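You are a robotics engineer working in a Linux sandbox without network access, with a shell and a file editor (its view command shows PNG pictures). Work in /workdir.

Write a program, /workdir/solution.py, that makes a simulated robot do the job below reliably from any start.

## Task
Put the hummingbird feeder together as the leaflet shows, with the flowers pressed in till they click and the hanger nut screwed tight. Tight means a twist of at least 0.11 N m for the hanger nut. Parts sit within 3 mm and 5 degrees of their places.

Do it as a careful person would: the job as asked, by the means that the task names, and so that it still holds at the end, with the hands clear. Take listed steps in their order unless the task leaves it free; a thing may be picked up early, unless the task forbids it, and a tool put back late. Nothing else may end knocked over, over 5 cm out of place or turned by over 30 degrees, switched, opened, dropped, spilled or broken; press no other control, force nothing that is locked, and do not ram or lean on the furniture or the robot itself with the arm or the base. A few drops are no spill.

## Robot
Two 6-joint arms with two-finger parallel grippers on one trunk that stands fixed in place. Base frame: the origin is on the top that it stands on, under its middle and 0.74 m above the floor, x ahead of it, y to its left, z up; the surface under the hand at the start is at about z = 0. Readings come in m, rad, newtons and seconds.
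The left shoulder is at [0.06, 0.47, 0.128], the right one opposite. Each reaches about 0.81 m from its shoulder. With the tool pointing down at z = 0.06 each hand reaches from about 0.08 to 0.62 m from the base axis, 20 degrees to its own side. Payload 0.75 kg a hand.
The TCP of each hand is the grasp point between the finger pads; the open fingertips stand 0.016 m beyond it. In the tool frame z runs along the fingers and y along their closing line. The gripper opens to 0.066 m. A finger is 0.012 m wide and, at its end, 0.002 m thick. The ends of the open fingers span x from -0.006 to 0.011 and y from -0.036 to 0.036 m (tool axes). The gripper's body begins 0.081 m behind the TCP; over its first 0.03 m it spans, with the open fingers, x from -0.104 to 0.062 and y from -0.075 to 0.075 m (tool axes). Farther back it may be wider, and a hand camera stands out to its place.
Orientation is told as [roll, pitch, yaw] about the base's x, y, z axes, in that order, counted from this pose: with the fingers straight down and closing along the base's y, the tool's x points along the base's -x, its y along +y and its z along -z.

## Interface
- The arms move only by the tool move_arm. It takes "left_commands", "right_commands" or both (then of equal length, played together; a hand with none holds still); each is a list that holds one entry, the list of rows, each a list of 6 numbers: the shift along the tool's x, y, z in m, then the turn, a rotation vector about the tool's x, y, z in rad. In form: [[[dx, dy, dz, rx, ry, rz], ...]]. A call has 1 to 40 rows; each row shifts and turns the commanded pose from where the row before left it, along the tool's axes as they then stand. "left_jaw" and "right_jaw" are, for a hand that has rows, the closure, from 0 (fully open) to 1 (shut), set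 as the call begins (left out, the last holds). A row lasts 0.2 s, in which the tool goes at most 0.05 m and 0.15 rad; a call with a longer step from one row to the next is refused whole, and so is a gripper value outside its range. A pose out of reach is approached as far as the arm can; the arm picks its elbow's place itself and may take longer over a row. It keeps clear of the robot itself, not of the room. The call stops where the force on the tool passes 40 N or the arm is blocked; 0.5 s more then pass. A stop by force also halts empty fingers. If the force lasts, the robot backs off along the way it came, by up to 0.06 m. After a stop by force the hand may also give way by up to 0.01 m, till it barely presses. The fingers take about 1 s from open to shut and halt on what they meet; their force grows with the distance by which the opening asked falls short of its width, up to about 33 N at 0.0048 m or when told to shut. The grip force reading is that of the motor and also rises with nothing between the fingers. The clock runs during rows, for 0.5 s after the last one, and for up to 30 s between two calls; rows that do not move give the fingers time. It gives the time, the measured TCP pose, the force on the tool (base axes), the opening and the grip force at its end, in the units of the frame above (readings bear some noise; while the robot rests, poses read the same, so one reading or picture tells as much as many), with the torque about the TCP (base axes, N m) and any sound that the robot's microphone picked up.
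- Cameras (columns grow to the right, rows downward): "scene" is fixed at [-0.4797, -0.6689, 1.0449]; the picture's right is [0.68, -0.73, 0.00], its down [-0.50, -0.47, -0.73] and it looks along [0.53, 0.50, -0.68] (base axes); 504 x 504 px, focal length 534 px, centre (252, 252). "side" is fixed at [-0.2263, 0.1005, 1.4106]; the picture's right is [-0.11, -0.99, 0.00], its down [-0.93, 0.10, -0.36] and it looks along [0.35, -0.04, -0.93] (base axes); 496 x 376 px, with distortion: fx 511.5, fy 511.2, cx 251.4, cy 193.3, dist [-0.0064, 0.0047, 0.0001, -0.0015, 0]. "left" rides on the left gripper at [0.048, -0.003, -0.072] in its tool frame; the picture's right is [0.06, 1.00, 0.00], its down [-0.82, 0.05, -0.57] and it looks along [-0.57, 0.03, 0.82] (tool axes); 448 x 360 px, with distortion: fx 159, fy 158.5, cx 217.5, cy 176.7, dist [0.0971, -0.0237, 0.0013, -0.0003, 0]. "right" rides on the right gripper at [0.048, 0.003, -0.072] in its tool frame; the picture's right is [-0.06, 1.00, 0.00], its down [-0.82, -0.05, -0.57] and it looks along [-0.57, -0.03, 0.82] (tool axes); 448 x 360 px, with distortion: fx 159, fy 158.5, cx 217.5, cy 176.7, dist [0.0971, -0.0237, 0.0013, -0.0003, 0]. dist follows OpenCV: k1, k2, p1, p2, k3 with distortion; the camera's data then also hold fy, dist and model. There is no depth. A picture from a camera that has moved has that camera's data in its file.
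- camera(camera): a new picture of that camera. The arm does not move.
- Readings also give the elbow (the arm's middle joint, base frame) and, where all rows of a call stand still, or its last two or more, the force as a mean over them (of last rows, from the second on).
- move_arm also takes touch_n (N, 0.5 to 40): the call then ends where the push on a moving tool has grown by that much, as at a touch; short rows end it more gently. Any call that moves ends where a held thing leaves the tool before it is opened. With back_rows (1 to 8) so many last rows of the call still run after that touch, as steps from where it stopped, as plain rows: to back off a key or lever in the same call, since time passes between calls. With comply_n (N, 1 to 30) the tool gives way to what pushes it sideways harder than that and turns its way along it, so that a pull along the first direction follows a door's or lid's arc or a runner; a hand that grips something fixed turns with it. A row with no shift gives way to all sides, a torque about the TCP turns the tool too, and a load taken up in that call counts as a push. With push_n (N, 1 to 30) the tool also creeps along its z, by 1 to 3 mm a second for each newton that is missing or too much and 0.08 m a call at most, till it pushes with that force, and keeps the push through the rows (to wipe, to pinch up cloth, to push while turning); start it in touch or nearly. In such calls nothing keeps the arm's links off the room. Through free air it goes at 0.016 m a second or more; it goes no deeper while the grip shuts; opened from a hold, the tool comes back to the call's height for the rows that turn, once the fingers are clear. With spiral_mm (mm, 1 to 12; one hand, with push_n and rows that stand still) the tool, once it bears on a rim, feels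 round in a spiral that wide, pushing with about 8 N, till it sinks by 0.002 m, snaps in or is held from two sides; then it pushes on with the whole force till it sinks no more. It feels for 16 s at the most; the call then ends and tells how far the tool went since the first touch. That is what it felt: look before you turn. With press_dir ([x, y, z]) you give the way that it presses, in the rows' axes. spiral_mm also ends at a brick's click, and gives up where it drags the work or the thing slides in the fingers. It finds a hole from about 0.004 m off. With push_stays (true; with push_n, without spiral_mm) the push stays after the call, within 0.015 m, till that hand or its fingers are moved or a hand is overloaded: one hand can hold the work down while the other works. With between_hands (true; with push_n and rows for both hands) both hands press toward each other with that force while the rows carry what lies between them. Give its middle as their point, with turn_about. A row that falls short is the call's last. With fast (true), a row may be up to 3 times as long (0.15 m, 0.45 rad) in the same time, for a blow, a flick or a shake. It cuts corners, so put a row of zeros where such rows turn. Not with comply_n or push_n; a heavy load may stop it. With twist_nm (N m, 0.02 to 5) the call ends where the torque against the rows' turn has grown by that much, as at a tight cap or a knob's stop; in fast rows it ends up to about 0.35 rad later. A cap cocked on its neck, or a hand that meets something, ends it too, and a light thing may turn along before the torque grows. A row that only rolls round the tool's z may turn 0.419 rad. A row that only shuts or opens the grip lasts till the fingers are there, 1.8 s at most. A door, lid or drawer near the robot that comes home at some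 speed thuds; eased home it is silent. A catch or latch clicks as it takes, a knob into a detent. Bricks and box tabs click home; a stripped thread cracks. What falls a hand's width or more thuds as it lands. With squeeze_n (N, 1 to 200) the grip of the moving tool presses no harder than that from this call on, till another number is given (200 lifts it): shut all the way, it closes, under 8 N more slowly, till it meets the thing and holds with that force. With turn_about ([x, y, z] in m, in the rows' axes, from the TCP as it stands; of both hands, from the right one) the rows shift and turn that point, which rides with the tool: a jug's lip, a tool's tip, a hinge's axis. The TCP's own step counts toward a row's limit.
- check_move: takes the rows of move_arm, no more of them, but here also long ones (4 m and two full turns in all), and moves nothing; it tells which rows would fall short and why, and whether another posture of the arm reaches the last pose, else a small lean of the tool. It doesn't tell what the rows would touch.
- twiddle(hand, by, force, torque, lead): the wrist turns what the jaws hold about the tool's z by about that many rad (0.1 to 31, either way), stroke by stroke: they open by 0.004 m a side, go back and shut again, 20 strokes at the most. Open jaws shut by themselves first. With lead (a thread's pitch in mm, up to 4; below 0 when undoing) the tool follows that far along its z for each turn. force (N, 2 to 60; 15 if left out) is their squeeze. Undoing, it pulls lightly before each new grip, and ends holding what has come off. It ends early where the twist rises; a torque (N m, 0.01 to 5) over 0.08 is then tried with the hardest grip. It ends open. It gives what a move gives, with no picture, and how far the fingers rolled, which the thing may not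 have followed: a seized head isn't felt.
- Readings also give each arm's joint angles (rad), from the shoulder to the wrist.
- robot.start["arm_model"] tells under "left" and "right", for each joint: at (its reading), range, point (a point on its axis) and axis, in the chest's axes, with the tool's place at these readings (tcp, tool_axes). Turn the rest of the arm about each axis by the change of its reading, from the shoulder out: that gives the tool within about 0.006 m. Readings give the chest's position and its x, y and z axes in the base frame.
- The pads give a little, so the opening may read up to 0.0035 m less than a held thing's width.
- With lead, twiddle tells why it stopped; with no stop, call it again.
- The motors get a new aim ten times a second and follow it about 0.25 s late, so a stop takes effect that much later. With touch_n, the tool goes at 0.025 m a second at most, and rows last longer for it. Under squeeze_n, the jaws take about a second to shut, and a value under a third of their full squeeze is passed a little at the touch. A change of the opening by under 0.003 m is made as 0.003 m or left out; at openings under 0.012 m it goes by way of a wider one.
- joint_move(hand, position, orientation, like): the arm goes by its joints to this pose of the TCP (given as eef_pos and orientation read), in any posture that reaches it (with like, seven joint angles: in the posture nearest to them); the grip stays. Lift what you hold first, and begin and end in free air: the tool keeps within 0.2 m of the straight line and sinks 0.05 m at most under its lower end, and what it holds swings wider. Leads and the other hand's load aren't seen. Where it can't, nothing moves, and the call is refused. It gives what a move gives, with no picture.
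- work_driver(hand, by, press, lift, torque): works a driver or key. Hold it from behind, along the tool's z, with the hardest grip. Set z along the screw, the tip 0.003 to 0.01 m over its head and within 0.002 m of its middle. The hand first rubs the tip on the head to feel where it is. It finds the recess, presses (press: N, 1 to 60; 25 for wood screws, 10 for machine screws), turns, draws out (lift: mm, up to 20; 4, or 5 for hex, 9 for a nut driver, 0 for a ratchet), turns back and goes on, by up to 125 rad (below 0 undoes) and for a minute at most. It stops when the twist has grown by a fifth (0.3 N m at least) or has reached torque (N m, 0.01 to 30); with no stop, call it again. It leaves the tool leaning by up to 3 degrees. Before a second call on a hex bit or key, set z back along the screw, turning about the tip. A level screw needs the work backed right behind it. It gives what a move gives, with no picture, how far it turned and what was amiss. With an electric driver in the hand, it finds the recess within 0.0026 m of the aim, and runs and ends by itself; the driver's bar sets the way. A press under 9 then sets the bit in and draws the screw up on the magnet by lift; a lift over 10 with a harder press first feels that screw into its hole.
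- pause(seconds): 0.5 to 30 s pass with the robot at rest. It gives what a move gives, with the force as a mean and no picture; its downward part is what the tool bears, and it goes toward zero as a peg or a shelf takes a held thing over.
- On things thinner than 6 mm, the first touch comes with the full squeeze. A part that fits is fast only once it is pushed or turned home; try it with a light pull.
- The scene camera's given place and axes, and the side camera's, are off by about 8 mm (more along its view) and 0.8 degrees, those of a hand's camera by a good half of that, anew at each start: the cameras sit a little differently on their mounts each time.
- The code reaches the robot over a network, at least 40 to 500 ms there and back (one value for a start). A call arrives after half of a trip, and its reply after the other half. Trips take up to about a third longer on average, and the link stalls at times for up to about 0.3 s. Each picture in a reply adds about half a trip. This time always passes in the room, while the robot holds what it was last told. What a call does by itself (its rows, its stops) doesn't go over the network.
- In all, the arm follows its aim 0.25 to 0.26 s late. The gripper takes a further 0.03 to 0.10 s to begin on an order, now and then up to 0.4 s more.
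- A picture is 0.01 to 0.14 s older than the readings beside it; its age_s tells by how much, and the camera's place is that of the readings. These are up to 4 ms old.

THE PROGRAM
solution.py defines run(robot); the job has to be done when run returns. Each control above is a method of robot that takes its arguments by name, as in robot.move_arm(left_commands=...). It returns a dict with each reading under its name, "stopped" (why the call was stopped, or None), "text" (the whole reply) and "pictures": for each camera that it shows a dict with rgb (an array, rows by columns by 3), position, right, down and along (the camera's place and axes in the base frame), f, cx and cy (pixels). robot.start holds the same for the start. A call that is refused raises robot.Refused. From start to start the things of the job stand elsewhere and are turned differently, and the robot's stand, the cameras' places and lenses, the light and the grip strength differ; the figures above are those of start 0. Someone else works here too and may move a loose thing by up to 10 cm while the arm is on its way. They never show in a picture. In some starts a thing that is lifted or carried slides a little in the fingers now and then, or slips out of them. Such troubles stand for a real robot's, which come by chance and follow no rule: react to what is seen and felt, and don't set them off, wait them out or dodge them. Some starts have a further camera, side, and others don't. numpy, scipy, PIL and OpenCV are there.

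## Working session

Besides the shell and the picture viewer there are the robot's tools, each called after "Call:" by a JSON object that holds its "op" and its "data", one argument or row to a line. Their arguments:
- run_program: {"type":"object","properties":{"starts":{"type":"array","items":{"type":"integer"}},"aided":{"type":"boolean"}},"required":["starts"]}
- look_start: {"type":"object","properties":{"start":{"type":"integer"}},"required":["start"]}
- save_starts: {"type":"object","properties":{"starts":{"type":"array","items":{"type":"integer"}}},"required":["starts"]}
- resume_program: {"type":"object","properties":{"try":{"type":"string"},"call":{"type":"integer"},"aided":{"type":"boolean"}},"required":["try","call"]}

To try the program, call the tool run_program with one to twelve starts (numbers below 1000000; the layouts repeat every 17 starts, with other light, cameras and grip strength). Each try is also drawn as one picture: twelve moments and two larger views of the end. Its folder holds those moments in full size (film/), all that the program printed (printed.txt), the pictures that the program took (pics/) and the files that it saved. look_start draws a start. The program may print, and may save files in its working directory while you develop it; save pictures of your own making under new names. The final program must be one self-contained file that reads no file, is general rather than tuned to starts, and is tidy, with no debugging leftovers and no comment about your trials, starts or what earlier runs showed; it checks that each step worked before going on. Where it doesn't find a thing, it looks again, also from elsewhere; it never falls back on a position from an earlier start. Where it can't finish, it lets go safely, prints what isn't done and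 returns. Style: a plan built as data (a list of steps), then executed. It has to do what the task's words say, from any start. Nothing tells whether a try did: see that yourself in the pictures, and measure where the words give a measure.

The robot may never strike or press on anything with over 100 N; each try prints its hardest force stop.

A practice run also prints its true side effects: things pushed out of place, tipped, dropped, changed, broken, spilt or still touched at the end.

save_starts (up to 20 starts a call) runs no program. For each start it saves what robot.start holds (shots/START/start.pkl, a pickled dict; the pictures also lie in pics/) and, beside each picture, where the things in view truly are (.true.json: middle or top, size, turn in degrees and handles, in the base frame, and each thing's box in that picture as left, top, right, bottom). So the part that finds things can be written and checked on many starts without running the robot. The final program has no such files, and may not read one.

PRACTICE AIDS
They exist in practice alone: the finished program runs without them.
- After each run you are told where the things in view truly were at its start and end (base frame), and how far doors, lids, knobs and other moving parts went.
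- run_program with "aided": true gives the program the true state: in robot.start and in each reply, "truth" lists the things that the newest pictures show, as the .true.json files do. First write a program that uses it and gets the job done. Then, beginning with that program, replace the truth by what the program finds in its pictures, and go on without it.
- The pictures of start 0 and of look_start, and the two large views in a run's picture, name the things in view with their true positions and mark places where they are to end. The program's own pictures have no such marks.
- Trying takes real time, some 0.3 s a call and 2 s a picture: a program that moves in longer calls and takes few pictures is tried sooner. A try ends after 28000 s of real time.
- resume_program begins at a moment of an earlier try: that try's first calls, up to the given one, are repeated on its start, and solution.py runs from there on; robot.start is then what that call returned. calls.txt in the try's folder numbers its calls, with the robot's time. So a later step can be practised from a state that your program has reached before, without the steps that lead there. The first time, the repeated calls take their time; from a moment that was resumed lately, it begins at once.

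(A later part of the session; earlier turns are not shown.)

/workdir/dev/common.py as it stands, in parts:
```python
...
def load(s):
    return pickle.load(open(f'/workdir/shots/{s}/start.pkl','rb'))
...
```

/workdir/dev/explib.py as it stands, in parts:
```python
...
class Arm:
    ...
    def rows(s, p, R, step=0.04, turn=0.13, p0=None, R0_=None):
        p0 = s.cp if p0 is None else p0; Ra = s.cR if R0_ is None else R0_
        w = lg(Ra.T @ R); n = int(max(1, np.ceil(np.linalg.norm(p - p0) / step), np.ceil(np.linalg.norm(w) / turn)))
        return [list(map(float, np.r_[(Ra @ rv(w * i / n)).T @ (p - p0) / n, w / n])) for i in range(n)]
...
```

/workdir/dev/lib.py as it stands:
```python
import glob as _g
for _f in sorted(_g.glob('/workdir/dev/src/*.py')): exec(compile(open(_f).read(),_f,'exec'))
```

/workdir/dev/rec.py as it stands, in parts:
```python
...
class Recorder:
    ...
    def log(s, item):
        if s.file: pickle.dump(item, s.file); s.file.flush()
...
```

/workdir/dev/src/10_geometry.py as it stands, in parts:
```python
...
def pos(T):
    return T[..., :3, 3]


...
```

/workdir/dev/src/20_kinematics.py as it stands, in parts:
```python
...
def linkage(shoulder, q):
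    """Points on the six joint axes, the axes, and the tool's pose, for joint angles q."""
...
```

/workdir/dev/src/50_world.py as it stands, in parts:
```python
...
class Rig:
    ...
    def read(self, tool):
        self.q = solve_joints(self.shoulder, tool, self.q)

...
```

Call:
{"op": "run_program", "data": {
  "starts": [0,1,6,11],
  "aided": true
}}

```text
start 0: the program ran to its end; ended at 184 s after 134 calls; force stops 0; side effects: none; picture: runs/006_start0/film.png
truly, at the start (base frame, m): feeder basin middle [0.361, 0.019, 0.097], turned -89.0 degrees; feeder cover middle [0.384, 0.259, 0.014], turned -126.0 degrees; nectar tube middle [0.229, 0.282, 0.043], turned -33.0 degrees; tube stopper middle [0.214, 0.419, 0.009], turned 100.0 degrees; rain shade middle [0.513, -0.276, 0.021], turned 132.0 degrees; ant moat middle [0.167, -0.239, 0.011], turned 109.0 degrees; feeding flower middle [0.18, -0.147, 0.013], turned 135.0 degrees; feeding flower middle [0.17, -0.326, 0.013], turned -78.0 degrees; feeding flower middle [0.365, -0.368, 0.013], turned -115.0 degrees; feeding flower middle [0.504, -0.061, 0.013], turned -59.0 degrees; feeding flower middle [0.322, -0.294, 0.013], turned -163.0 degrees; hanger nut middle [0.278, -0.418, 0.014], turned -64.0 degrees; flower rack middle [0.26, -0.185, 0.011], turned -90.0 degrees; leaflet middle [0.628, 0.24, 0.133], turned -93.0 degrees
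truly, at the end (base frame, m): feeder basin middle [0.361, 0.019, 0.097], turned -89.0 degrees; feeder cover middle [0.384, 0.259, 0.014], turned -126.0 degrees; nectar tube middle [0.229, 0.282, 0.043], turned -33.0 degrees; tube stopper middle [0.214, 0.419, 0.009], turned 100.0 degrees; rain shade middle [0.513, -0.276, 0.021], turned 132.0 degrees; ant moat middle [0.167, -0.239, 0.011], turned 109.0 degrees; feeding flower middle [0.18, -0.147, 0.013], turned 135.0 degrees; feeding flower middle [0.17, -0.326, 0.013], turned -78.0 degrees; feeding flower middle [0.365, -0.368, 0.013], turned -115.0 degrees; feeding flower middle [0.504, -0.061, 0.013], turned -59.0 degrees; feeding flower middle [0.322, -0.294, 0.013], turned -163.0 degrees; hanger nut middle [0.278, -0.418, 0.014], turned -64.0 degrees; flower rack middle [0.26, -0.185, 0.011], turned -90.0 degrees; leaflet middle [0.628, 0.24, 0.133], turned -93.0 degrees
-0.883, -1.328] [0.974, -0.295, 0.0, 1.936, 0.262, 0.639, -0.438] [0.2709 0.1045 0.2855]
settle [-1.2368  0.7888  0.2028] [-2.7863 -5.7965  5.669   3.8996 -3.8086 -5.5683] [5.6593 8.3387 5.7761 3.3629 1.7586 5.4018]
settle [-0.0118 -0.9248 -0.4057] [-0.3468  3.5194 -2.421  -3.2287  1.3228  3.7577] [5.3544 8.3387 5.7761 2.8903 1.7586 4.702 ]
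settle [ 1.3201  0.1111 -0.9601] [ -1.1496   3.7285  -3.4269  15.7396   1.872  -20.6443] [5.3544 8.3387 5.7761 2.5123 1.7586 3.9616]
settle [ 0.177  -1.0157 -0.2362] [-1.0848  4.0408 -3.7675  0.6455  1.6913 -4.4203] [5.3544 8.3387 5.7761 2.4261 1.7586 4.1659]
settle [-0.8509 -0.6445  1.5007] [-1.1586 -0.4693 -3.6856 -3.4125  3.5985  3.3491] [5.3544 8.3387 5.7761 2.4261 1.7586 4.1659]
settle [0.6872 0.1391 2.0796] [-0.8046 -2.8619 -1.2097  6.2246 -4.6361 -1.5652] [5.3544 8.3387 5.7761 2.1409 1.7586 3.7594]
settle [ 0.1306 -0.2755  0.7385] [-0.7158 -1.4682  1.6924 -1.269  -6.0959 -0.3669] [5.3544 8.3387 5.7761 1.9127 1.7586 3.7594]
settle [-0.9495  0.2534 -0.5235] [-0.8479 -1.4913  2.2742 -1.5156  1.3456  0.7299] [5.3544 8.3387 5.7761 1.9127 1.7586 3.7594]
[0.2755, 0.1139, 0.2763] [0.124, -0.883, -1.333] [0.941, -0.311, 0.0, 1.981, 0.314, 0.62, -0.51] [0.2757 0.1141 0.2762]
[0.2755, 0.1139, 0.2763] [0.124, -0.883, -1.333] [0.941, -0.311, 0.0, 1.981, 0.314, 0.62, -0.51] [0.2756 0.1141 0.2764]
[0.2754, 0.1139, 0.2764] [0.124, -0.885, -1.335] [0.941, -0.311, 0.0, 1.981, 0.316, 0.618, -0.51] [0.2756 0.114  0.2764]
settle [-0.6252  0.907  -1.4355] [  4.2778  -0.6688   3.5766 -12.2842   5.3338  16.5279] [5.4609 8.3387 5.7761 1.9127 1.7586 5.1867]
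settle [ 0.4403 -0.5724 -0.7082] [-1.5389  2.2848  0.4494  2.8483 -4.2693 -8.4892] [5.4609 8.3387 5.7761 1.9127 1.6069 5.1867]
settle [-0.7649  0.1326 -1.0453] [-0.6669  1.1046 -0.6724  1.9222  6.1048 -1.0856] [5.4609 8.3387 5.7761 1.9127 1.4855 4.984 ]
settle [ 0.6716 -0.4357  2.1325] [  6.8842   0.0344  -2.6032 -23.7428   1.1382  25.6748] [5.4609 8.3387 5.7761 1.9127 1.5102 4.984 ]
settle [1.1947 0.2425 1.2503] [-0.0068 -0.8774 -1.9802  8.1865 -3.2093 -8.8875] [5.1326 8.3387 5.7761 1.7301 1.5102 4.1872]
settle [-1.8151 -0.5519 -1.0909] [-11.3957  -2.5432   4.6445  22.1185  -8.199  -19.5358] [5.1326 8.3387 5.7761 1.7301 1.5102 4.1872]
settle [-1.1532  0.9111 -1.1902] [ 1.6086 -1.943   3.4556 -5.6309  5.4014  4.6639] [4.6638 8.3387 5.7761 1.7301 1.5102 4.1872]
settle [ 0.8558 -0.8583  0.5241] [ 2.9792  5.9657 -8.94   -4.1592  9.4951  5.2884] [4.6638 8.3387 5.7761 1.7301 1.5102 4.1872]

start 1: the program ran to its end; ended at 118 s after 58 calls; force stops 0; side effects: none; picture: runs/006_start1/film.png
truly, at the start (base frame, m): feeder basin middle [0.355, -0.141, 0.097], turned -90.0 degrees; feeder cover middle [0.373, 0.092, 0.014], turned -126.0 degrees; nectar tube middle [0.183, 0.058, 0.043], turned -111.0 degrees; tube stopper middle [0.205, 0.238, 0.009], turned -110.0 degrees; rain shade middle [0.524, -0.349, 0.021], turned -91.0 degrees; ant moat middle [0.361, -0.496, 0.011], turned 85.0 degrees; feeding flower middle [0.172, -0.094, 0.013], turned 96.0 degrees; feeding flower middle [0.42, -0.521, 0.013], turned 0.0 degrees; feeding flower middle [0.465, -0.476, 0.013], turned 167.0 degrees; feeding flower middle [0.478, -0.231, 0.013], turned 109.0 degrees; feeding flower middle [0.345, -0.298, 0.013], turned -17.0 degrees; hanger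 nut middle [0.076, -0.239, 0.014], turned -168.0 degrees; flower rack middle [0.248, -0.341, 0.011], turned -89.0 degrees; leaflet middle [0.657, 0.032, 0.133], turned -91.0 degrees
truly, at the end (base frame, m): feeder basin middle [0.355, -0.141, 0.097], turned -90.0 degrees; feeder cover middle [0.373, 0.092, 0.014], turned -126.0 degrees; nectar tube middle [0.183, 0.058, 0.043], turned -111.0 degrees; tube stopper middle [0.205, 0.238, 0.009], turned -110.0 degrees; rain shade middle [0.524, -0.349, 0.021], turned -91.0 degrees; ant moat middle [0.361, -0.496, 0.011], turned 85.0 degrees; feeding flower middle [0.172, -0.094, 0.013], turned 96.0 degrees; feeding flower middle [0.42, -0.521, 0.013], turned 0.0 degrees; feeding flower middle [0.465, -0.476, 0.013], turned 167.0 degrees; feeding flower middle [0.478, -0.231, 0.013], turned 109.0 degrees; feeding flower middle [0.345, -0.298, 0.013], turned -17.0 degrees; hanger nut middle [0.076, -0.239, 0.014], turned -168.0 degrees; flower rack middle [0.248, -0.341, 0.011], turned -89.0 degrees
0.6886 -0.0199 -3.6993] 6.5
[-1.6267 -8.0539 -2.067   0.2487 -2.0963 -4.4643]
left err [  0.6794 -18.463    4.6058   6.4157  -9.3677  -1.4671] lag [ -4.9963  -4.0616 -15.3039  -1.5658  -0.5467  -6.7468] 22.8
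left err [-4.0634 -3.9509 -3.4686 -3.4682  2.7603 -4.9477] lag [ -9.2654 -28.8383  -3.4213   2.8914   2.7847   4.0748] 29.8
left err [-3.4984 24.6215 -4.0642 -5.7875  2.8665  2.807 ] lag [ 1.2813 -7.4611 -2.1702 -3.8647 -5.9051  3.7106] 35.9
left err [  6.0423 -10.9157  -3.5767   4.5148   4.1589   4.113 ] lag [  5.7027   0.8372 -21.3479   1.0864  12.2257  -6.5824] 41.3
left err [ 1.8517 -5.4034  2.794   5.3163  1.315   0.2473] lag [ -6.6979  -8.5191 -13.893    6.1827  -4.3018  -3.9394] 46.8
left err [-3.6379  2.6604 -5.0575 -3.352  -0.7952 -4.1819] lag [  6.1772  -6.5176 -18.6961  -5.941   -2.1212  -5.5131] 51.8
left err [-1.4262  7.7321  2.0606 -4.6307 -3.3952 -8.0184] lag [ -8.1201 -19.5129  -0.5194  -1.1601  -7.103  -10.3724] 55.7
left err [-3.5672 -7.6827  2.1456 -0.6175 -9.7547  3.8748] lag [  3.2701  -3.8861 -16.8863  -0.0983  -1.0493   7.8508] 61.1
right err [ -1.8846 -22.5588  -5.6727   7.7612  -1.2325   1.8671] lag [  4.7277  -7.9702 -17.2844   0.8884  -1.0202   4.8251] 72.5
right err [ 1.8118  2.3814 -0.9206 -1.1359  4.9573  4.3908] lag [  5.9791 -25.461   -4.7494  -0.1413   6.4628  -5.5425] 78.9
right err [ 8.4161 17.0722  1.9551 -3.7861  4.0679  2.6923] lag [-0.8705 -6.5587 -4.8739 -3.471  -1.7967 -2.6127] 85.2
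right err [ -5.0708 -24.1776  10.855    1.2196  -6.024   -8.1759] lag [ -3.002   -5.5511 -12.2231  -4.9668   4.9376   7.3758] 91.2
right err [ -4.3489   0.021  -10.013   -0.3148   9.1872   1.8372] lag [  7.4478  -6.3134 -21.4186  -4.7419   3.1244  10.0094] 96.7
right err [ 1.6672 -1.5036  6.1468  1.7718 -8.5905  1.9991] lag [ -4.8596  -8.65   -12.6577   6.3146  -6.1232  11.1894] 102.7
right err [-0.0012 12.5103 -7.629   1.9793  7.291   3.4794] lag [ 10.0166 -16.6917  -5.4353  -3.2652   0.681   13.3314] 107.5
right err [-1.2299 -7.1166  0.9307  7.0644 -6.4706 -2.4071] lag [ -5.167   -2.5346 -20.6459   3.4261   3.5247  -5.7147] 113.0
basin [7.7 1.8 0.3] tilt 0/0 n15; cover [ 5.9  1.5 -0.7] tilt 0/0 n15; shade [10.6  1.6 -0.9] tilt 0/0 n7; stopper [ 4.5  0.7 -0.4] tilt 0/0 n7; moat [10.1 -0.2 -2.2] tilt 172/0 n4; tube [ 5.3  0.5 -0.3] tilt 0/0 n9; nut [16.1  8.7 -0.9] tilt 93/90 n2; flower [ 9.8 -0.1  0.4] tilt 179/180 n6; flower [ 7.1 -0.3 -0.8] tilt 0/0 n4; flower [11.4  0.3 -0.8] tilt 0/0 n2; flower [ 16.1 -10.5  -0.8] tilt 178/0 n1

start 6: the program ran to its end; ended at 133 s after 58 calls; force stops 0; side effects: none; picture: runs/006_start6/film.png
truly, at the start (base frame, m): feeder basin middle [0.251, -0.03, 0.097], turned -87.0 degrees; feeder cover middle [0.215, 0.181, 0.014], turned -88.0 degrees; nectar tube middle [0.045, 0.14, 0.043], turned 150.0 degrees; tube stopper middle [0.129, 0.339, 0.009], turned -43.0 degrees; rain shade middle [0.439, -0.259, 0.021], turned -99.0 degrees; ant moat middle [0.407, -0.395, 0.011], turned 24.0 degrees; feeding flower middle [0.119, -0.065, 0.013], turned -6.0 degrees; feeding flower middle [0.301, -0.405, 0.013], turned -70.0 degrees; feeding flower middle [0.066, -0.206, 0.013], turned 16.0 degrees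; feeding flower middle [0.071, -0.318, 0.013], turned -64.0 degrees; feeding flower middle [0.308, -0.48, 0.013], turned 123.0 degrees; hanger nut middle [0.001, -0.305, 0.014], turned -3.0 degrees; leaflet middle [0.496, 0.145, 0.133], turned -91.0 degrees; flower rack middle [0.16, -0.235, 0.011], turned -90.0 degrees
truly, at the end (base frame, m): feeder basin middle [0.251, -0.03, 0.097], turned -87.0 degrees; feeder cover middle [0.215, 0.181, 0.014], turned -88.0 degrees; nectar tube middle [0.045, 0.14, 0.043], turned 150.0 degrees; tube stopper middle [0.129, 0.339, 0.009], turned -43.0 degrees; rain shade middle [0.439, -0.259, 0.021], turned -99.0 degrees; ant moat middle [0.407, -0.395, 0.011], turned 24.0 degrees; feeding flower middle [0.119, -0.065, 0.013], turned -6.0 degrees; feeding flower middle [0.301, -0.405, 0.013], turned -70.0 degrees; feeding flower middle [0.066, -0.206, 0.013], turned 16.0 degrees; feeding flower middle [0.071, -0.318, 0.013], turned -64.0 degrees; feeding flower middle [0.308, -0.48, 0.013], turned 123.0 degrees; hanger nut middle [0.001, -0.305, 0.014], turned -3.0 degrees; flower rack middle [0.16, -0.235, 0.011], turned -90.0 degrees
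-0.1351 -6.6112 -0.094   0.6367 -2.7072  0.1446]
left err [ 14.9857 -22.644   -0.681   -5.985   -2.9092   7.6895] lag [ -3.759   -7.5047 -16.5055   1.3778   1.455   -8.9347] 25.1
left err [-0.5694  2.2546 -2.4183  0.228   3.3153  3.128 ] lag [ -4.0294 -27.3104  -2.0043   0.4448   4.7606   9.4758] 32.7
left err [-9.7829 13.1479 11.0134  1.715   2.5209 -2.5674] lag [ 2.5429 -6.3885 -2.2771  3.9464 -1.7585  4.6345] 40.0
left err [  4.6972 -20.213    3.4165   1.7727  -1.5601  -0.1365] lag [  8.3978   0.4856 -17.7489   4.3278   6.6759  -8.1418] 46.3
left err [ 2.2344 -3.0837 -5.5114 -1.5125  6.0623 -1.0002] lag [ -4.6286  -2.6495 -22.9837   2.6592   2.7642  -8.714 ] 52.1
left err [ 0.4194  0.5461  1.1739 -6.5492 -8.0085  1.7662] lag [  7.7723  -1.6571 -22.0326 -10.8443   0.9319  -5.3615] 57.8
left err [ 3.0086  2.2335  6.1301  2.7459 -3.4129 -7.1553] lag [ -5.6163 -19.1546  -1.4837   1.9934  -1.0372 -13.1178] 62.6
left err [-1.1227 -9.5056  4.5702 -1.1755 -9.6129  8.6117] lag [  4.2914  -4.7248 -16.6153   0.6416  -0.1437   7.8395] 68.9
right err [ -2.8134 -20.9144  -5.6685  -5.9666   4.2359  -3.4821] lag [  4.7964  -4.8188 -22.7302  -0.0557   7.2102   8.6268] 81.2
right err [2.8799 0.1948 3.8034 6.1946 1.3835 1.1502] lag [  8.3884 -32.0594   6.7544  -1.7389   0.347   -7.013 ] 88.7
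right err [  2.3797  25.8062 -10.2234  -2.5303   6.4218  -2.2197] lag [-4.0454 -8.9536 -0.1088 -1.2588 -4.6702 -7.053 ] 96.2
right err [ -1.2604 -14.3046  -3.8124  -2.8841   1.1107  -2.7576] lag [ -7.063   -3.4097 -19.7447  -1.9727   8.6475   2.2136] 104.2
right err [ -2.1239   6.2063 -10.7438  -4.9595   6.3882   8.2906] lag [  3.521    0.7018 -26.3662  -7.1346   0.5436   7.8451] 110.1
right err [ 3.6644 -2.4897  0.3637 11.0127 -1.879  -3.3584] lag [ -7.7676  -3.0224 -22.9884  11.954    0.0487   2.6066] 115.9
right err [ 2.7816  6.1607  5.4844 -2.9474 -3.5361 14.3465] lag [  8.8452 -17.4537  -2.483   -3.3001  -0.9846  14.7036] 120.8
right err [ 2.2098 -3.5364 -5.9651  0.8525 -6.1249 -4.9863] lag [ -5.0694  -1.3596 -22.2468  -0.5699   3.3154  -7.5975] 127.2
basin [0.4 1.6 0.2] tilt 0/0 n15; cover [ 0.   0.2 -0.5] tilt 0/0 n9; shade [ 0.1  0.1 -0.9] tilt 0/0 n9; stopper [-4.2  5.9  0.4] tilt 172/0 n3; moat [-0.   0.2  0. ] tilt 0/0 n6; tube [-2.6  2.5 -0.4] tilt 0/0 n1; nut [-0.6  1.7 -0. ] tilt 90/90 n1; flower [-0.3  0.2 -0.8] tilt 0/0 n5; flower [-0.1  0.8 -0.7] tilt 1/0 n5; flower [-0.5  0.3 -0.8] tilt 0/0 n4; flower [-0.3  0.7 -0.8] tilt 0/0 n2; flower [-0.8  0.9 -0.8] tilt 0/0 n2

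start 11: the program ran to its end; ended at 131 s after 58 calls; force stops 0; side effects: none; picture: runs/006_start11/film.png
truly, at the start (base frame, m): feeder basin middle [0.38, 0.022, 0.097], turned -97.0 degrees; feeder cover middle [0.17, 0.227, 0.014], turned -75.0 degrees; nectar tube middle [0.37, 0.271, 0.043], turned 50.0 degrees; tube stopper middle [0.328, 0.41, 0.009], turned 77.0 degrees; rain shade middle [0.562, -0.252, 0.021], turned 12.0 degrees; ant moat middle [0.364, -0.324, 0.011], turned -164.0 degrees; feeding flower middle [0.225, 0.063, 0.013], turned -82.0 degrees; feeding flower middle [0.349, -0.201, 0.013], turned -49.0 degrees; feeding flower middle [0.187, -0.171, 0.013], turned 50.0 degrees; feeding flower middle [0.307, -0.451, 0.013], turned -21.0 degrees; feeding flower middle [0.17, -0.269, 0.009], turned -9.0 degrees; hanger nut middle [0.067, -0.282, 0.014], turned -93.0 degrees; flower rack middle [0.253, -0.206, 0.011], turned -89.0 degrees; leaflet middle [0.624, 0.231, 0.133], turned -86.0 degrees
truly, at the end (base frame, m): feeder basin middle [0.38, 0.022, 0.097], turned -97.0 degrees; feeder cover middle [0.17, 0.227, 0.014], turned -75.0 degrees; nectar tube middle [0.37, 0.271, 0.043], turned 50.0 degrees; tube stopper middle [0.328, 0.41, 0.009], turned 77.0 degrees; rain shade middle [0.562, -0.252, 0.021], turned 12.0 degrees; ant moat middle [0.364, -0.324, 0.011], turned -164.0 degrees; feeding flower middle [0.225, 0.063, 0.013], turned -82.0 degrees; feeding flower middle [0.349, -0.201, 0.013], turned -49.0 degrees; feeding flower middle [0.187, -0.171, 0.013], turned 50.0 degrees; feeding flower middle [0.307, -0.451, 0.013], turned -21.0 degrees; feeding flower middle [0.17, -0.269, 0.009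], turned -9.0 degrees; hanger nut middle [0.067, -0.282, 0.014], turned -93.0 degrees
671 -2.5404  0.0942 -1.0744 -0.7545]
left err [  0.4971 -17.6688  -1.0847  -3.5127  -5.8509   2.8148] lag [ -2.31    -4.3409 -16.9651  -0.1932  -2.5297  -2.8117] 25.2
left err [ 0.182  -1.764  -3.7942 -0.1078  9.6628 -2.4439] lag [ -1.6671 -28.5506  -3.6036  -0.8304   5.9148   9.331 ] 32.9
left err [-21.7932  22.9157   1.4049   3.2074  -1.0658  -9.2152] lag [-5.6458 -6.0243 -2.4518  6.6502 -7.4424  1.0686] 39.9
left err [ -2.6825 -19.3072  -0.0518   0.1372   7.397   -5.7301] lag [  1.9105   0.4044 -20.683    1.9446   9.7703  -8.1346] 46.8
left err [ 9.2387 -1.3054 -5.3505  2.8772  1.159   2.6611] lag [ -2.9298  -0.2638 -26.4186   5.5279  -0.8649  -3.244 ] 52.3
left err [-8.0113 -2.5786  4.1257 -5.9775 -2.3852 -8.3135] lag [  3.8612  -3.1056 -22.9932  -9.2505  -2.3165  -8.1778] 58.0
left err [ 3.6321  2.1001 11.5622  4.2088 -5.9146 -9.2855] lag [ -7.5318 -16.1401  -4.2814   3.3698  -5.0747 -16.1228] 62.6
left err [ -6.8905 -14.806    7.1266  -0.0104  -6.7682   0.1894] lag [  3.167   -3.6562 -21.1061   0.4292   1.8488   4.6324] 68.7
right err [  5.0685 -14.8031  -6.5913   6.8052  -7.5609  -1.375 ] lag [  1.2292  -0.7752 -23.3619   0.7133   1.4256  -0.1136] 80.9
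right err [ 0.0091 -4.4791  2.1243  1.2317  0.5     3.3084] lag [  1.3342 -27.7531  -4.5068  -0.2334   3.7421 -10.5533] 88.3
right err [16.0351 18.8758  4.6985 -2.4154  0.7376 11.5417] lag [  2.0312 -10.4877   1.0242  -4.5693  -5.4185   2.803 ] 96.2
right err [-6.3673 -9.0592 -4.6024 -0.2805 -2.4841 -8.2025] lag [ -9.2454   0.378  -17.6763  -3.1577   3.9525   4.6985] 103.5
right err [-2.3597 -3.6006  1.7911 -7.2983  0.4868  7.9434] lag [  5.374   -4.1216 -15.6083 -10.5739  -4.9493  11.0377] 109.1
right err [ 3.367  -1.996   0.1193 11.9687  0.2759 -5.2339] lag [ -5.7163  -6.4304 -14.086    9.6432  -4.174    5.2155] 114.7
right err [-1.1385  3.2877  7.4915  0.8811 -4.544   4.0328] lag [  7.0849 -20.1523   2.9228  -0.0825  -6.0358   9.0179] 119.2
right err [ 3.8545 -8.3035 -1.4156  0.2247 -8.7186  2.2373] lag [ -5.3651  -5.1799 -16.5011   1.3134  -2.2243 -10.718 ] 125.2
basin [ 6.7 -8.5  0.2] tilt 0/0 n15; cover [11.1 -3.2 -0.6] tilt 0/0 n7; shade [  0.5 -14.9  -1. ] tilt 0/0 n8; stopper [16.2 -5.6  0.1] tilt 0/0 n6; moat [-1.5 -9.3 -0. ] tilt 0/0 n8; tube [11.9 -9.  -0.4] tilt 0/0 n6; nut [-0.7 -2.1  0.3] tilt 89/90 n2; flower [ 7.2 -5.7 -0.7] tilt 0/0 n6; flower [ 1.5 -8.8 -0.7] tilt 1/0 n8; flower [ 1.2 -4.2 -0.8] tilt 1/0 n4; flower [-4.9 -8.9 -0.8] tilt 1/0 n3; flower [ 1.2 -5.4  3.1] tilt 85/59 n3
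```

```bash
ls -la --time-style=full-iso /workdir/runs /workdir/solution.py
```

```text
-rw-r--r-- 1 agent agent 66570 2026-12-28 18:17:53.745628128 +0000 /workdir/solution.py

/workdir/runs:
total 36
drwxr-xr-x 9 agent agent 4096 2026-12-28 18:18:18.598844006 +0000 .
drwxr-xr-x 7 agent agent 4096 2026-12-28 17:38:24.969164198 +0000 ..
drwxr-xr-x 4 agent agent 4096 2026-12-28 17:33:11.002729804 +0000 002_start0
drwxr-xr-x 4 agent agent 4096 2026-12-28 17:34:49.258733948 +0000 003_start0
drwxr-xr-x 4 agent agent 4096 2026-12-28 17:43:38.266756261 +0000 004_start0
drwxr-xr-x 4 agent agent 4096 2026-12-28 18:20:36.850849837 +0000 006_start0
drwxr-xr-x 4 agent agent 4096 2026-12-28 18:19:52.998847988 +0000 006_start1
drwxr-xr-x 4 agent agent 4096 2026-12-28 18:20:00.166848290 +0000 006_start11
drwxr-xr-x 4 agent agent 4096 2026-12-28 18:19:59.826848276 +0000 006_start6
```

```bash
cd /workdir/dev; head -c 1500 ../runs/006_start0/printed.txt; grep -n "^\[0.2" ../runs/006_start0/printed.txt | head -6; cat > t5.py <<'EOF'
from common import *
exec(open('lib.py').read())
L=pickle.load(open('/workdir/runs/004_start0/log.pkl','rb'))
C=[l for l in L if l[0]=='cmd' and l[1]=='right']
sh=np.array([.06,-.47,.128]); rows=[]
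for c in C:
    r=c[4]; q=c[3]
    if q is None: continue
    pts,ax,T=linkage(sh,q); F=np.array(r['right_force']); M=np.array(r['right_ft_torque'])
    tau=np.array([np.cross(pos(T)-p,F)@a+M@a for p,a in zip(pts,ax)]); rows.append(np.r_[c[2]-q,tau])
R=np.array(rows); A=R[:103]
for j in range(6):
    k=np.polyfit(A[:,j],A[:,6+j],1); print(j,'K',k,'res',(A[:,6+j]-np.polyval(k,A[:,j])).std(), 'lag sd',A[:,j].std())
    seq=A[1+j*17:1+j*17+17]; print('  lag',' '.join('%6.1f'%(v*1e3) for v in seq[:,j])); print('  tau',' '.join('%6.2f'%v for v in seq[:,6+j]))
print([k for k in C[5][4]])
EOF
python3 t5.py
```

```text
left lag [ -6.5783  -8.7391 -11.0105  -4.4426   2.9136  -6.0758]
left sync lag [-0.276  -4.3036 -1.1659 -0.1838 -1.6055 -1.4083] 4.5
[-0.8421 -4.2172 -3.3029 -0.2024  0.4426 -1.9867]
right lag [  2.6282  -4.7    -12.4627   2.9584   8.7783   7.3508]
right sync lag [ 0.6081 -4.4562 -4.4569 -1.2189 -1.6516  0.3876] 7.3
[ 0.5399 -4.9649 -5.0677 -1.2194 -0.5319  0.3231]
left err [ 13.8936 -18.427   -4.3972   4.8504  -2.746   18.2802] lag [ -1.6827  -0.8239 -25.4896  -1.8698   2.1427  -2.6349] 23.0
left err [-4.0515 -7.3201  8.5212 -4.1042  1.0887 -5.5324] lag [ -5.8158 -27.7644  -2.8302   2.6007   4.1381   6.3653] 30.2
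left err [-0.9786 16.3801  4.1941 -1.5466  1.8828  4.5962] lag [ 3.8629 -8.5662 -0.5564  1.0161 -4.2093  4.6925] 36.5
left err [  6.1332 -12.0288  -1.5244  -8.2702  -2.9409  11.5369] lag [  0.8192   0.6621 -17.7702  -1.1436   6.3584  -7.6355] 41.9
left err [ 4.5582  0.9468 -7.0745  6.5191  3.6469 -1.33  ] lag [ -9.189   -2.5111 -20.5756   5.7326  -1.877   -9.9396] 46.8
left err [-3.3028 -2.743   9.4525 -7.226  -8.4116 -5.03  ] lag [  1.9112  -8.1655  -9.0005  -8.6025  -8.5462 -11.7739] 51.7
left err [  3.3121  18.1496 -16.033   -3.1958   4.8149  -3.0578] lag [ -9.8207 -15.4668  -4.6621  -0.7653  -6.3572 -11.0397] 55.7
left err [-1.1838 -4.8361 -4.1555  0.058  -5.6547 -0.5673] lag [  1.2929  -1.0798 -22.2758  -0.2192  -0.49     3.2587] 61.5
right err [-12.1708 -14.7489 -15.8353  -3.2375   5.2845 -11.1356] lag [  2.4094   3.0176 -32.4292   3.7912   4.0127   4.7513] 7224:[0.2681, 0.094, 0.3002] [0.124, -0.895, -1.33] [1.005, -0.279, 0.0, 1.878, 0.211, 0.66, -0.372] [0.2681 0.0944 0.3001]
25:[0.2681, 0.094, 0.3003] [0.124, -0.895, -1.33] [1.005, -0.279, 0.0, 1.878, 0.211, 0.66, -0.372] [0.2682 0.0942 0.3004]
26:[0.2681, 0.0941, 0.3004] [0.124, -0.895, -1.33] [1.005, -0.279, 0.0, 1.878, 0.211, 0.66, -0.372] [0.2682 0.0943 0.3005]
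35:[0.2707, 0.1041, 0.2852] [0.118, -0.883, -1.33] [0.974, -0.295, 0.0, 1.936, 0.262, 0.639, -0.438] [0.2709 0.1045 0.2855]
36:[0.2707, 0.1042, 0.2852] [0.119, -0.883, -1.328] [0.974, -0.295, 0.0, 1.936, 0.262, 0.639, -0.438] [0.2709 0.1045 0.2855]
37:[0.2708, 0.1042, 0.2852] [0.119, -0.883, -1.328] [0.974, -0.295, 0.0, 1.936, 0.262, 0.639, -0.438] [0.2709 0.1045 0.2855]
0 K [-18.643    0.0316] res 0.2041071559015096 lag sd 0.003437566162392476
  lag    4.2    3.4    4.8    3.7   -0.8   -4.8   -7.6   -7.3   -9.9  -12.6  -15.6  -11.3   -7.9    3.6    6.5    6.5   -3.2
  tau  -0.60  -0.31  -0.15  -0.31  -0.06   0.12   0.35   0.36   0.33   0.32  -0.00   0.39  -0.09  -0.47  -0.28   0.17  -0.04
1 K [-45.6078   0.2962] res 0.3302900517477953 lag sd 0.004123204703069881
  lag   13.0   13.8   14.6   13.7    8.8    4.1    0.6   -2.9   -6.7   -6.3   -6.7   -5.9   -7.8    2.3   13.2   14.4   -7.5
  tau  -0.33  -0.46  -0.68  -0.16  -0.17   0.26   0.85   0.29   0.18   0.45   0.44   0.56   0.61  -0.05  -0.44   0.00   0.85
2 K [-148.7882   -0.675 ] res 0.5914357452309519 lag sd 0.003303582238066577
  lag    7.3    2.0    1.6    3.1   -1.0   -4.7   -6.4  -10.2  -13.5   -6.8  -10.3  -12.2  -13.2   -3.0    3.4    3.9   -8.1
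  tau  -1.25  -1.67  -1.38  -1.81  -1.12   0.63   1.44  -0.28   0.91   1.24   0.39   1.08   1.32   0.88  -1.22  -1.40   1.39
3 K [-8.3229  0.0139] res 0.09847629961426689 lag sd 0.003458338097978219
  lag   -1.4   -2.0   -1.5   -3.0   -7.0  -11.1   -5.9  -10.1  -14.2   -9.1  -13.1   -5.7   -7.6    2.6   -1.3    5.0   -7.3
  tau   0.07   0.14  -0.04   0.11   0.14   0.14  -0.04   0.22  -0.04   0.08  -0.03   0.06   0.01  -0.09  -0.07  -0.28   0.11
4 K [-19.4514  -0.1442] res 0.3722810888744736 lag sd 0.003894155769083084
  lag    7.4    4.8    6.8    5.1    3.1   -1.2    1.2   -0.7   -4.7   -2.6   -6.6   -9.0    0.2    6.9    5.6    2.7   -4.3
  tau  -0.44  -0.33  -0.19  -0.15  -0.09   0.15  -0.45  -0.22  -0.08  -0.08   0.05   0.12  -0.14  -0.35  -0.20  -0.26   0.46
5 K [-2.8051  0.0193] res 0.03905328100858701 lag sd 0.00523886207851149
  lag   10.2   13.3   15.3    7.6    3.6   -0.4   -4.4   -1.9   -2.9   -1.6   -5.6    3.8    1.9    4.9   16.9   12.9    0.1
  tau  -0.11  -0.08  -0.06  -0.09   0.02   0.02   0.04   0.03   0.02   0.03   0.07   0.06   0.06  -0.04  -0.02  -0.00   0.06
['stopped', 'text', 'time', 'left_eef_pos', 'left_orientation', 'left_force', 'left_ft_torque', 'left_grip_width', 'left_grip_force', 'left_joint angles', 'left_elbow', 'right_eef_pos', 'right_orientation', 'right_force', 'right_ft_torque', 'right_grip_width', 'right_grip_force', 'right_joint angles', 'right_elbow', "right joints allow a turn about the tool's z of", 'chest position', 'chest axes', 'truth', 'pictures']
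```

```bash
cd /workdir; ls; ls dev dev/src dev/exp; wc -l dev/src/*.py; cat dev/build.py
```

```text
dev
pics
runs
shots
solution.py
start0
dev:
ba.py
ba0.pkl
batch.py
bfit.pkl
bfit.py
bfit2.pkl
bfit2.py
build.py
cam0.pkl
common.py
exp
explib.py
g1.png
g2.png
g3.png
grav.py
kfit.py
kin.py
lib.py
meas0.py
rec.py
replay.py
sfm.py
sfm0.pkl
src
t1.py
t2.py
t3.py
t4.py
t5.py
viz.py

dev/exp:
e1.py

dev/src:
00_head.py
10_geometry.py
20_kinematics.py
29_shapes_head.py
30_shapes_core.py
31_shapes.py
40_picture.py
45_match.py
50_world.py
60_space.py
70_arm.py
75_survey.py
   15 dev/src/00_head.py
  116 dev/src/10_geometry.py
   61 dev/src/20_kinematics.py
    8 dev/src/29_shapes_head.py
  131 dev/src/30_shapes_core.py
   28 dev/src/31_shapes.py
  147 dev/src/40_picture.py
  142 dev/src/45_match.py
  292 dev/src/50_world.py
  147 dev/src/60_space.py
  155 dev/src/70_arm.py
   15 dev/src/75_survey.py
 1257 total
import sys, glob, base64
parts=[open(f).read() for f in sorted(glob.glob('/workdir/dev/src/*.py'))]
text=''.join(p.rstrip('\n')+('\n\n' if i==0 else '\n\n\n') for i,p in enumerate(parts)).rstrip('\n')+'\n'
if len(sys.argv)>1:
    text+='\n\n'+open('/workdir/dev/rec.py').read()+open('/workdir/dev/viz.py').read()
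    if len(sys.argv)>2: text+='\nBLOB = base64.b64decode(%r)\n'%base64.b64encode(open(sys.argv[2],'rb').read())
    else: text+='\nBLOB = None\n'
    text+=open('/workdir/dev/exp/%s.py'%sys.argv[1]).read()
compile(text,'solution.py','exec')
open('/workdir/solution.py','w').write(text); print(len(text.splitlines()),'lines')
```

```bash
cd /workdir/dev/src; cat 00_head.py 10_geometry.py 20_kinematics.py 29*.py
```

```text
"""Assembles a hummingbird feeder with two arms and their hand cameras.

Models of the parts are fitted to the hand cameras' pictures. One Kalman filter holds the parts' poses together with
the arms' errors, so every look also calibrates the arms. Grasps and paths are searched for against that model.
"""

from dataclasses import dataclass
from itertools import product

import cv2
import numpy as np
from scipy.sparse.csgraph import dijkstra
from scipy.spatial.distance import cdist
from scipy.spatial.transform import Rotation

# ---------------------------------------------------------------- geometry

MM, DEG = 1e-3, np.pi / 180
UP = np.array([0.0, 0.0, 1.0])
COMPASS = np.array([[1.0, 0, 0], [0, 1, 0], [-1, 0, 0], [0, -1, 0]])


def unit(v):
    return v / np.maximum(np.linalg.norm(v, axis=-1, keepdims=True), 1e-12)


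def wrap(angle, period=2 * np.pi):
    return (angle + period / 2) % period - period / 2


def heading(angle):
    return np.stack([np.cos(angle), np.sin(angle), np.zeros_like(angle)], -1)


def azimuth(v):
    return np.arctan2(v[..., 1], v[..., 0])


def turn(axis, angle):
    """Rotation(s) about the coordinate axis 0, 1 or 2."""
    angle = np.asarray(angle, float)
    i, j = (axis + 1) % 3, (axis + 2) % 3
    R = np.zeros(angle.shape + (3, 3))
    R[..., axis, axis] = 1
    R[..., i, i] = R[..., j, j] = np.cos(angle)
    R[..., j, i] = np.sin(angle)
    R[..., i, j] = -R[..., j, i]
    return R


def exp_rot(vector):
    return Rotation.from_rotvec(vector).as_matrix()


def log_rot(R):
    return Rotation.from_matrix(R).as_rotvec()


def swing(a, b):
    """The shortest rotation that takes direction a to direction b."""
    axis = np.cross(a, b)
    if np.linalg.norm(axis) < 1e-9:
        axis = np.cross(a, [0.6, 0.8, 0.0]) * 1e-9
    return exp_rot(unit(axis) * np.arctan2(np.linalg.norm(axis), a @ b))


def angle_between(a, b):
    return np.arccos(np.clip((unit(a) * unit(b)).sum(-1), -1, 1))


def pose(p=(0, 0, 0), R=np.eye(3)):
    p, R = np.asarray(p, float), np.asarray(R, float)
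    T = np.zeros(np.broadcast_shapes(p.shape[:-1], R.shape[:-2]) + (4, 4))
    T[..., :3, :3], T[..., :3, 3], T[..., 3, 3] = R, p, 1
    return T


def pos(T):
    return T[..., :3, 3]


def rot(T):
    return T[..., :3, :3]


def axis_of(T):
    return T[..., :3, 2]


def inv(T):
    R = np.swapaxes(rot(T), -1, -2)
    return pose(-(R @ pos(T)[..., None])[..., 0], R)


def apply(T, points):
    return points @ np.swapaxes(rot(T), -1, -2) + (pos(T)[..., None, :] if np.ndim(points) > 1 else pos(T))


def shifted(T, by):
    return pose(pos(T) + by, rot(T))


def twists(axes, point=None):
    """Columns (velocity at the origin, spin) for shifts along the axes, or turns about them through a point."""
    axes = np.atleast_2d(axes)
    if point is None:
        return np.c_[axes, np.zeros_like(axes)].T
    return np.c_[np.cross(point, axes), axes].T


def nudged(T, by):
    """A pose shifted by the first three numbers and turned about its own origin by the last three."""
    return pose(pos(T) + by[:3], exp_rot(by[3:]) @ rot(T))


def nudges(frame, point):
    """Twists for shifts along a frame's axes and turns about them through a point."""
    return np.c_[twists(rot(frame).T), twists(rot(frame).T, point)]


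def spread(shift, spin, axes=np.eye(3)):
    """Covariance of a nudge, from its deviations along and about the given axes."""
    both = np.kron(np.eye(2), axes)
    return both @ np.diag(np.r_[np.broadcast_to(shift, 3), np.broadcast_to(spin, 3)] ** 2) @ both.T


def facing(z):
    """Some axes whose z is the given direction."""
    return swing(UP, unit(z))


# ---------------------------------------------------------------- arm kinematics

HANDS = ('left', 'right')
UPPER_ARM, FOREARM, HAND_LENGTH = np.array([0.05955, 0.0, 0.3]), 0.3, 0.1997
LINK_TO_TOOL = np.array([[0.0, 0, 1], [0, 1, 0], [-1, 0, 0]])
TOOL_DOWN = np.diag([-1.0, 1, -1])
JOINT_LOW = np.array([-2.6, -1.6, 0.42, -2.85, 0.2, -2.88])
JOINT_HIGH = np.array([2.6, 1.15, 2.85, 2.85, 2.1, 2.88])
JOINT_LEVERS = np.array([0.5, 0.5, 0.4, 0.2, 0.22, 0.11])


def linkage(shoulder, q):
    """Points on the six joint axes, the axes, and the tool's pose, for joint angles q."""
    q = np.moveaxis(q, -1, 0)
    waist = turn(2, q[0])
    elbow = shoulder + waist @ turn(1, q[1]) @ UPPER_ARM
    fore = waist @ turn(1, q[1] + q[2] - np.pi / 2)
    wrist = elbow + fore[..., 0] * FOREARM
    rolled = fore @ turn(0, q[3])
    R = rolled @ turn(1, q[4]) @ turn(0, q[5]) @ LINK_TO_TOOL
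    base = np.broadcast_to(shoulder, elbow.shape)
    points = np.stack([base, base, elbow, wrist, wrist, wrist], -2)
    axes = np.stack([waist[..., 2], waist[..., 1], waist[..., 1], fore[..., 0], rolled[..., 1], R[..., 2]], -2)
    return points, axes, pose(wrist + R[..., 2] * HAND_LENGTH, R)


def solve_joints(shoulder, T, like=None):
    """Joint angles for tool poses (elbow up); out of reach gives a stretched elbow."""
    w = pos(T) - axis_of(T) * HAND_LENGTH - shoulder
    upper, lean = np.linalg.norm(UPPER_ARM), np.arctan2(UPPER_ARM[0], UPPER_ARM[2])
    bend = np.arccos(np.clip(((w * w).sum(-1) - upper ** 2 - FOREARM ** 2) / (2 * upper * FOREARM), -1, 1))
    q0, q2 = azimuth(w), bend + lean
    q1 = (np.arctan2(np.hypot(w[..., 0], w[..., 1]), w[..., 2]) - lean
          - np.arctan2(FOREARM * np.sin(bend), upper + FOREARM * np.cos(bend)))
    M = np.swapaxes(turn(2, q0) @ turn(1, q1 + q2 - np.pi / 2), -1, -2) @ rot(T) @ LINK_TO_TOOL.T
    q = np.stack([q0, q1, q2, np.arctan2(M[..., 1, 0], -M[..., 2, 0]), np.arccos(np.clip(M[..., 0, 0], -1, 1)),
                  np.arctan2(M[..., 0, 1], M[..., 0, 2])], -1)
    if like is None:
        return q
    one, other = (wrap(v - like) for v in (q, q * [1, 1, 1, 1, -1, 1] + [0, 0, 0, np.pi, 0, np.pi]))
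    return like + np.where((np.abs(one).sum(-1) <= np.abs(other).sum(-1))[..., None], one, other)


def tool_axes(yaw, pitch):
    """Fingers down and closing level; the camera looks towards yaw, and a positive pitch brings it on top."""
    return turn(2, yaw) @ turn(1, pitch) @ TOOL_DOWN


def read_tool(reply, hand):
    return pose(reply[hand + '_eef_pos'], Rotation.from_euler('xyz', reply[hand + '_orientation']).as_matrix() @ TOOL_DOWN)


def mirror(hand):
    """Signs between the joint angles used here and those that the robot tells."""
    return np.ones(6) if hand == 'right' else np.array([-1, 1, 1, -1, 1, -1])


def read_joints(reply, hand):
    return np.delete(reply[hand + '_joint angles'], 2) * mirror(hand)


# ---------------------------------------------------------------- the parts

FIFTH = 2 * np.pi / 5
RED, YELLOW, GREEN, BLUE, WHITE, CLEAR, BRASS = range(7)
OUTLINE, HOLE, STEP, CREASE = range(4)
GRID, GRID_REACH = 0.5 * MM, 0.08
```

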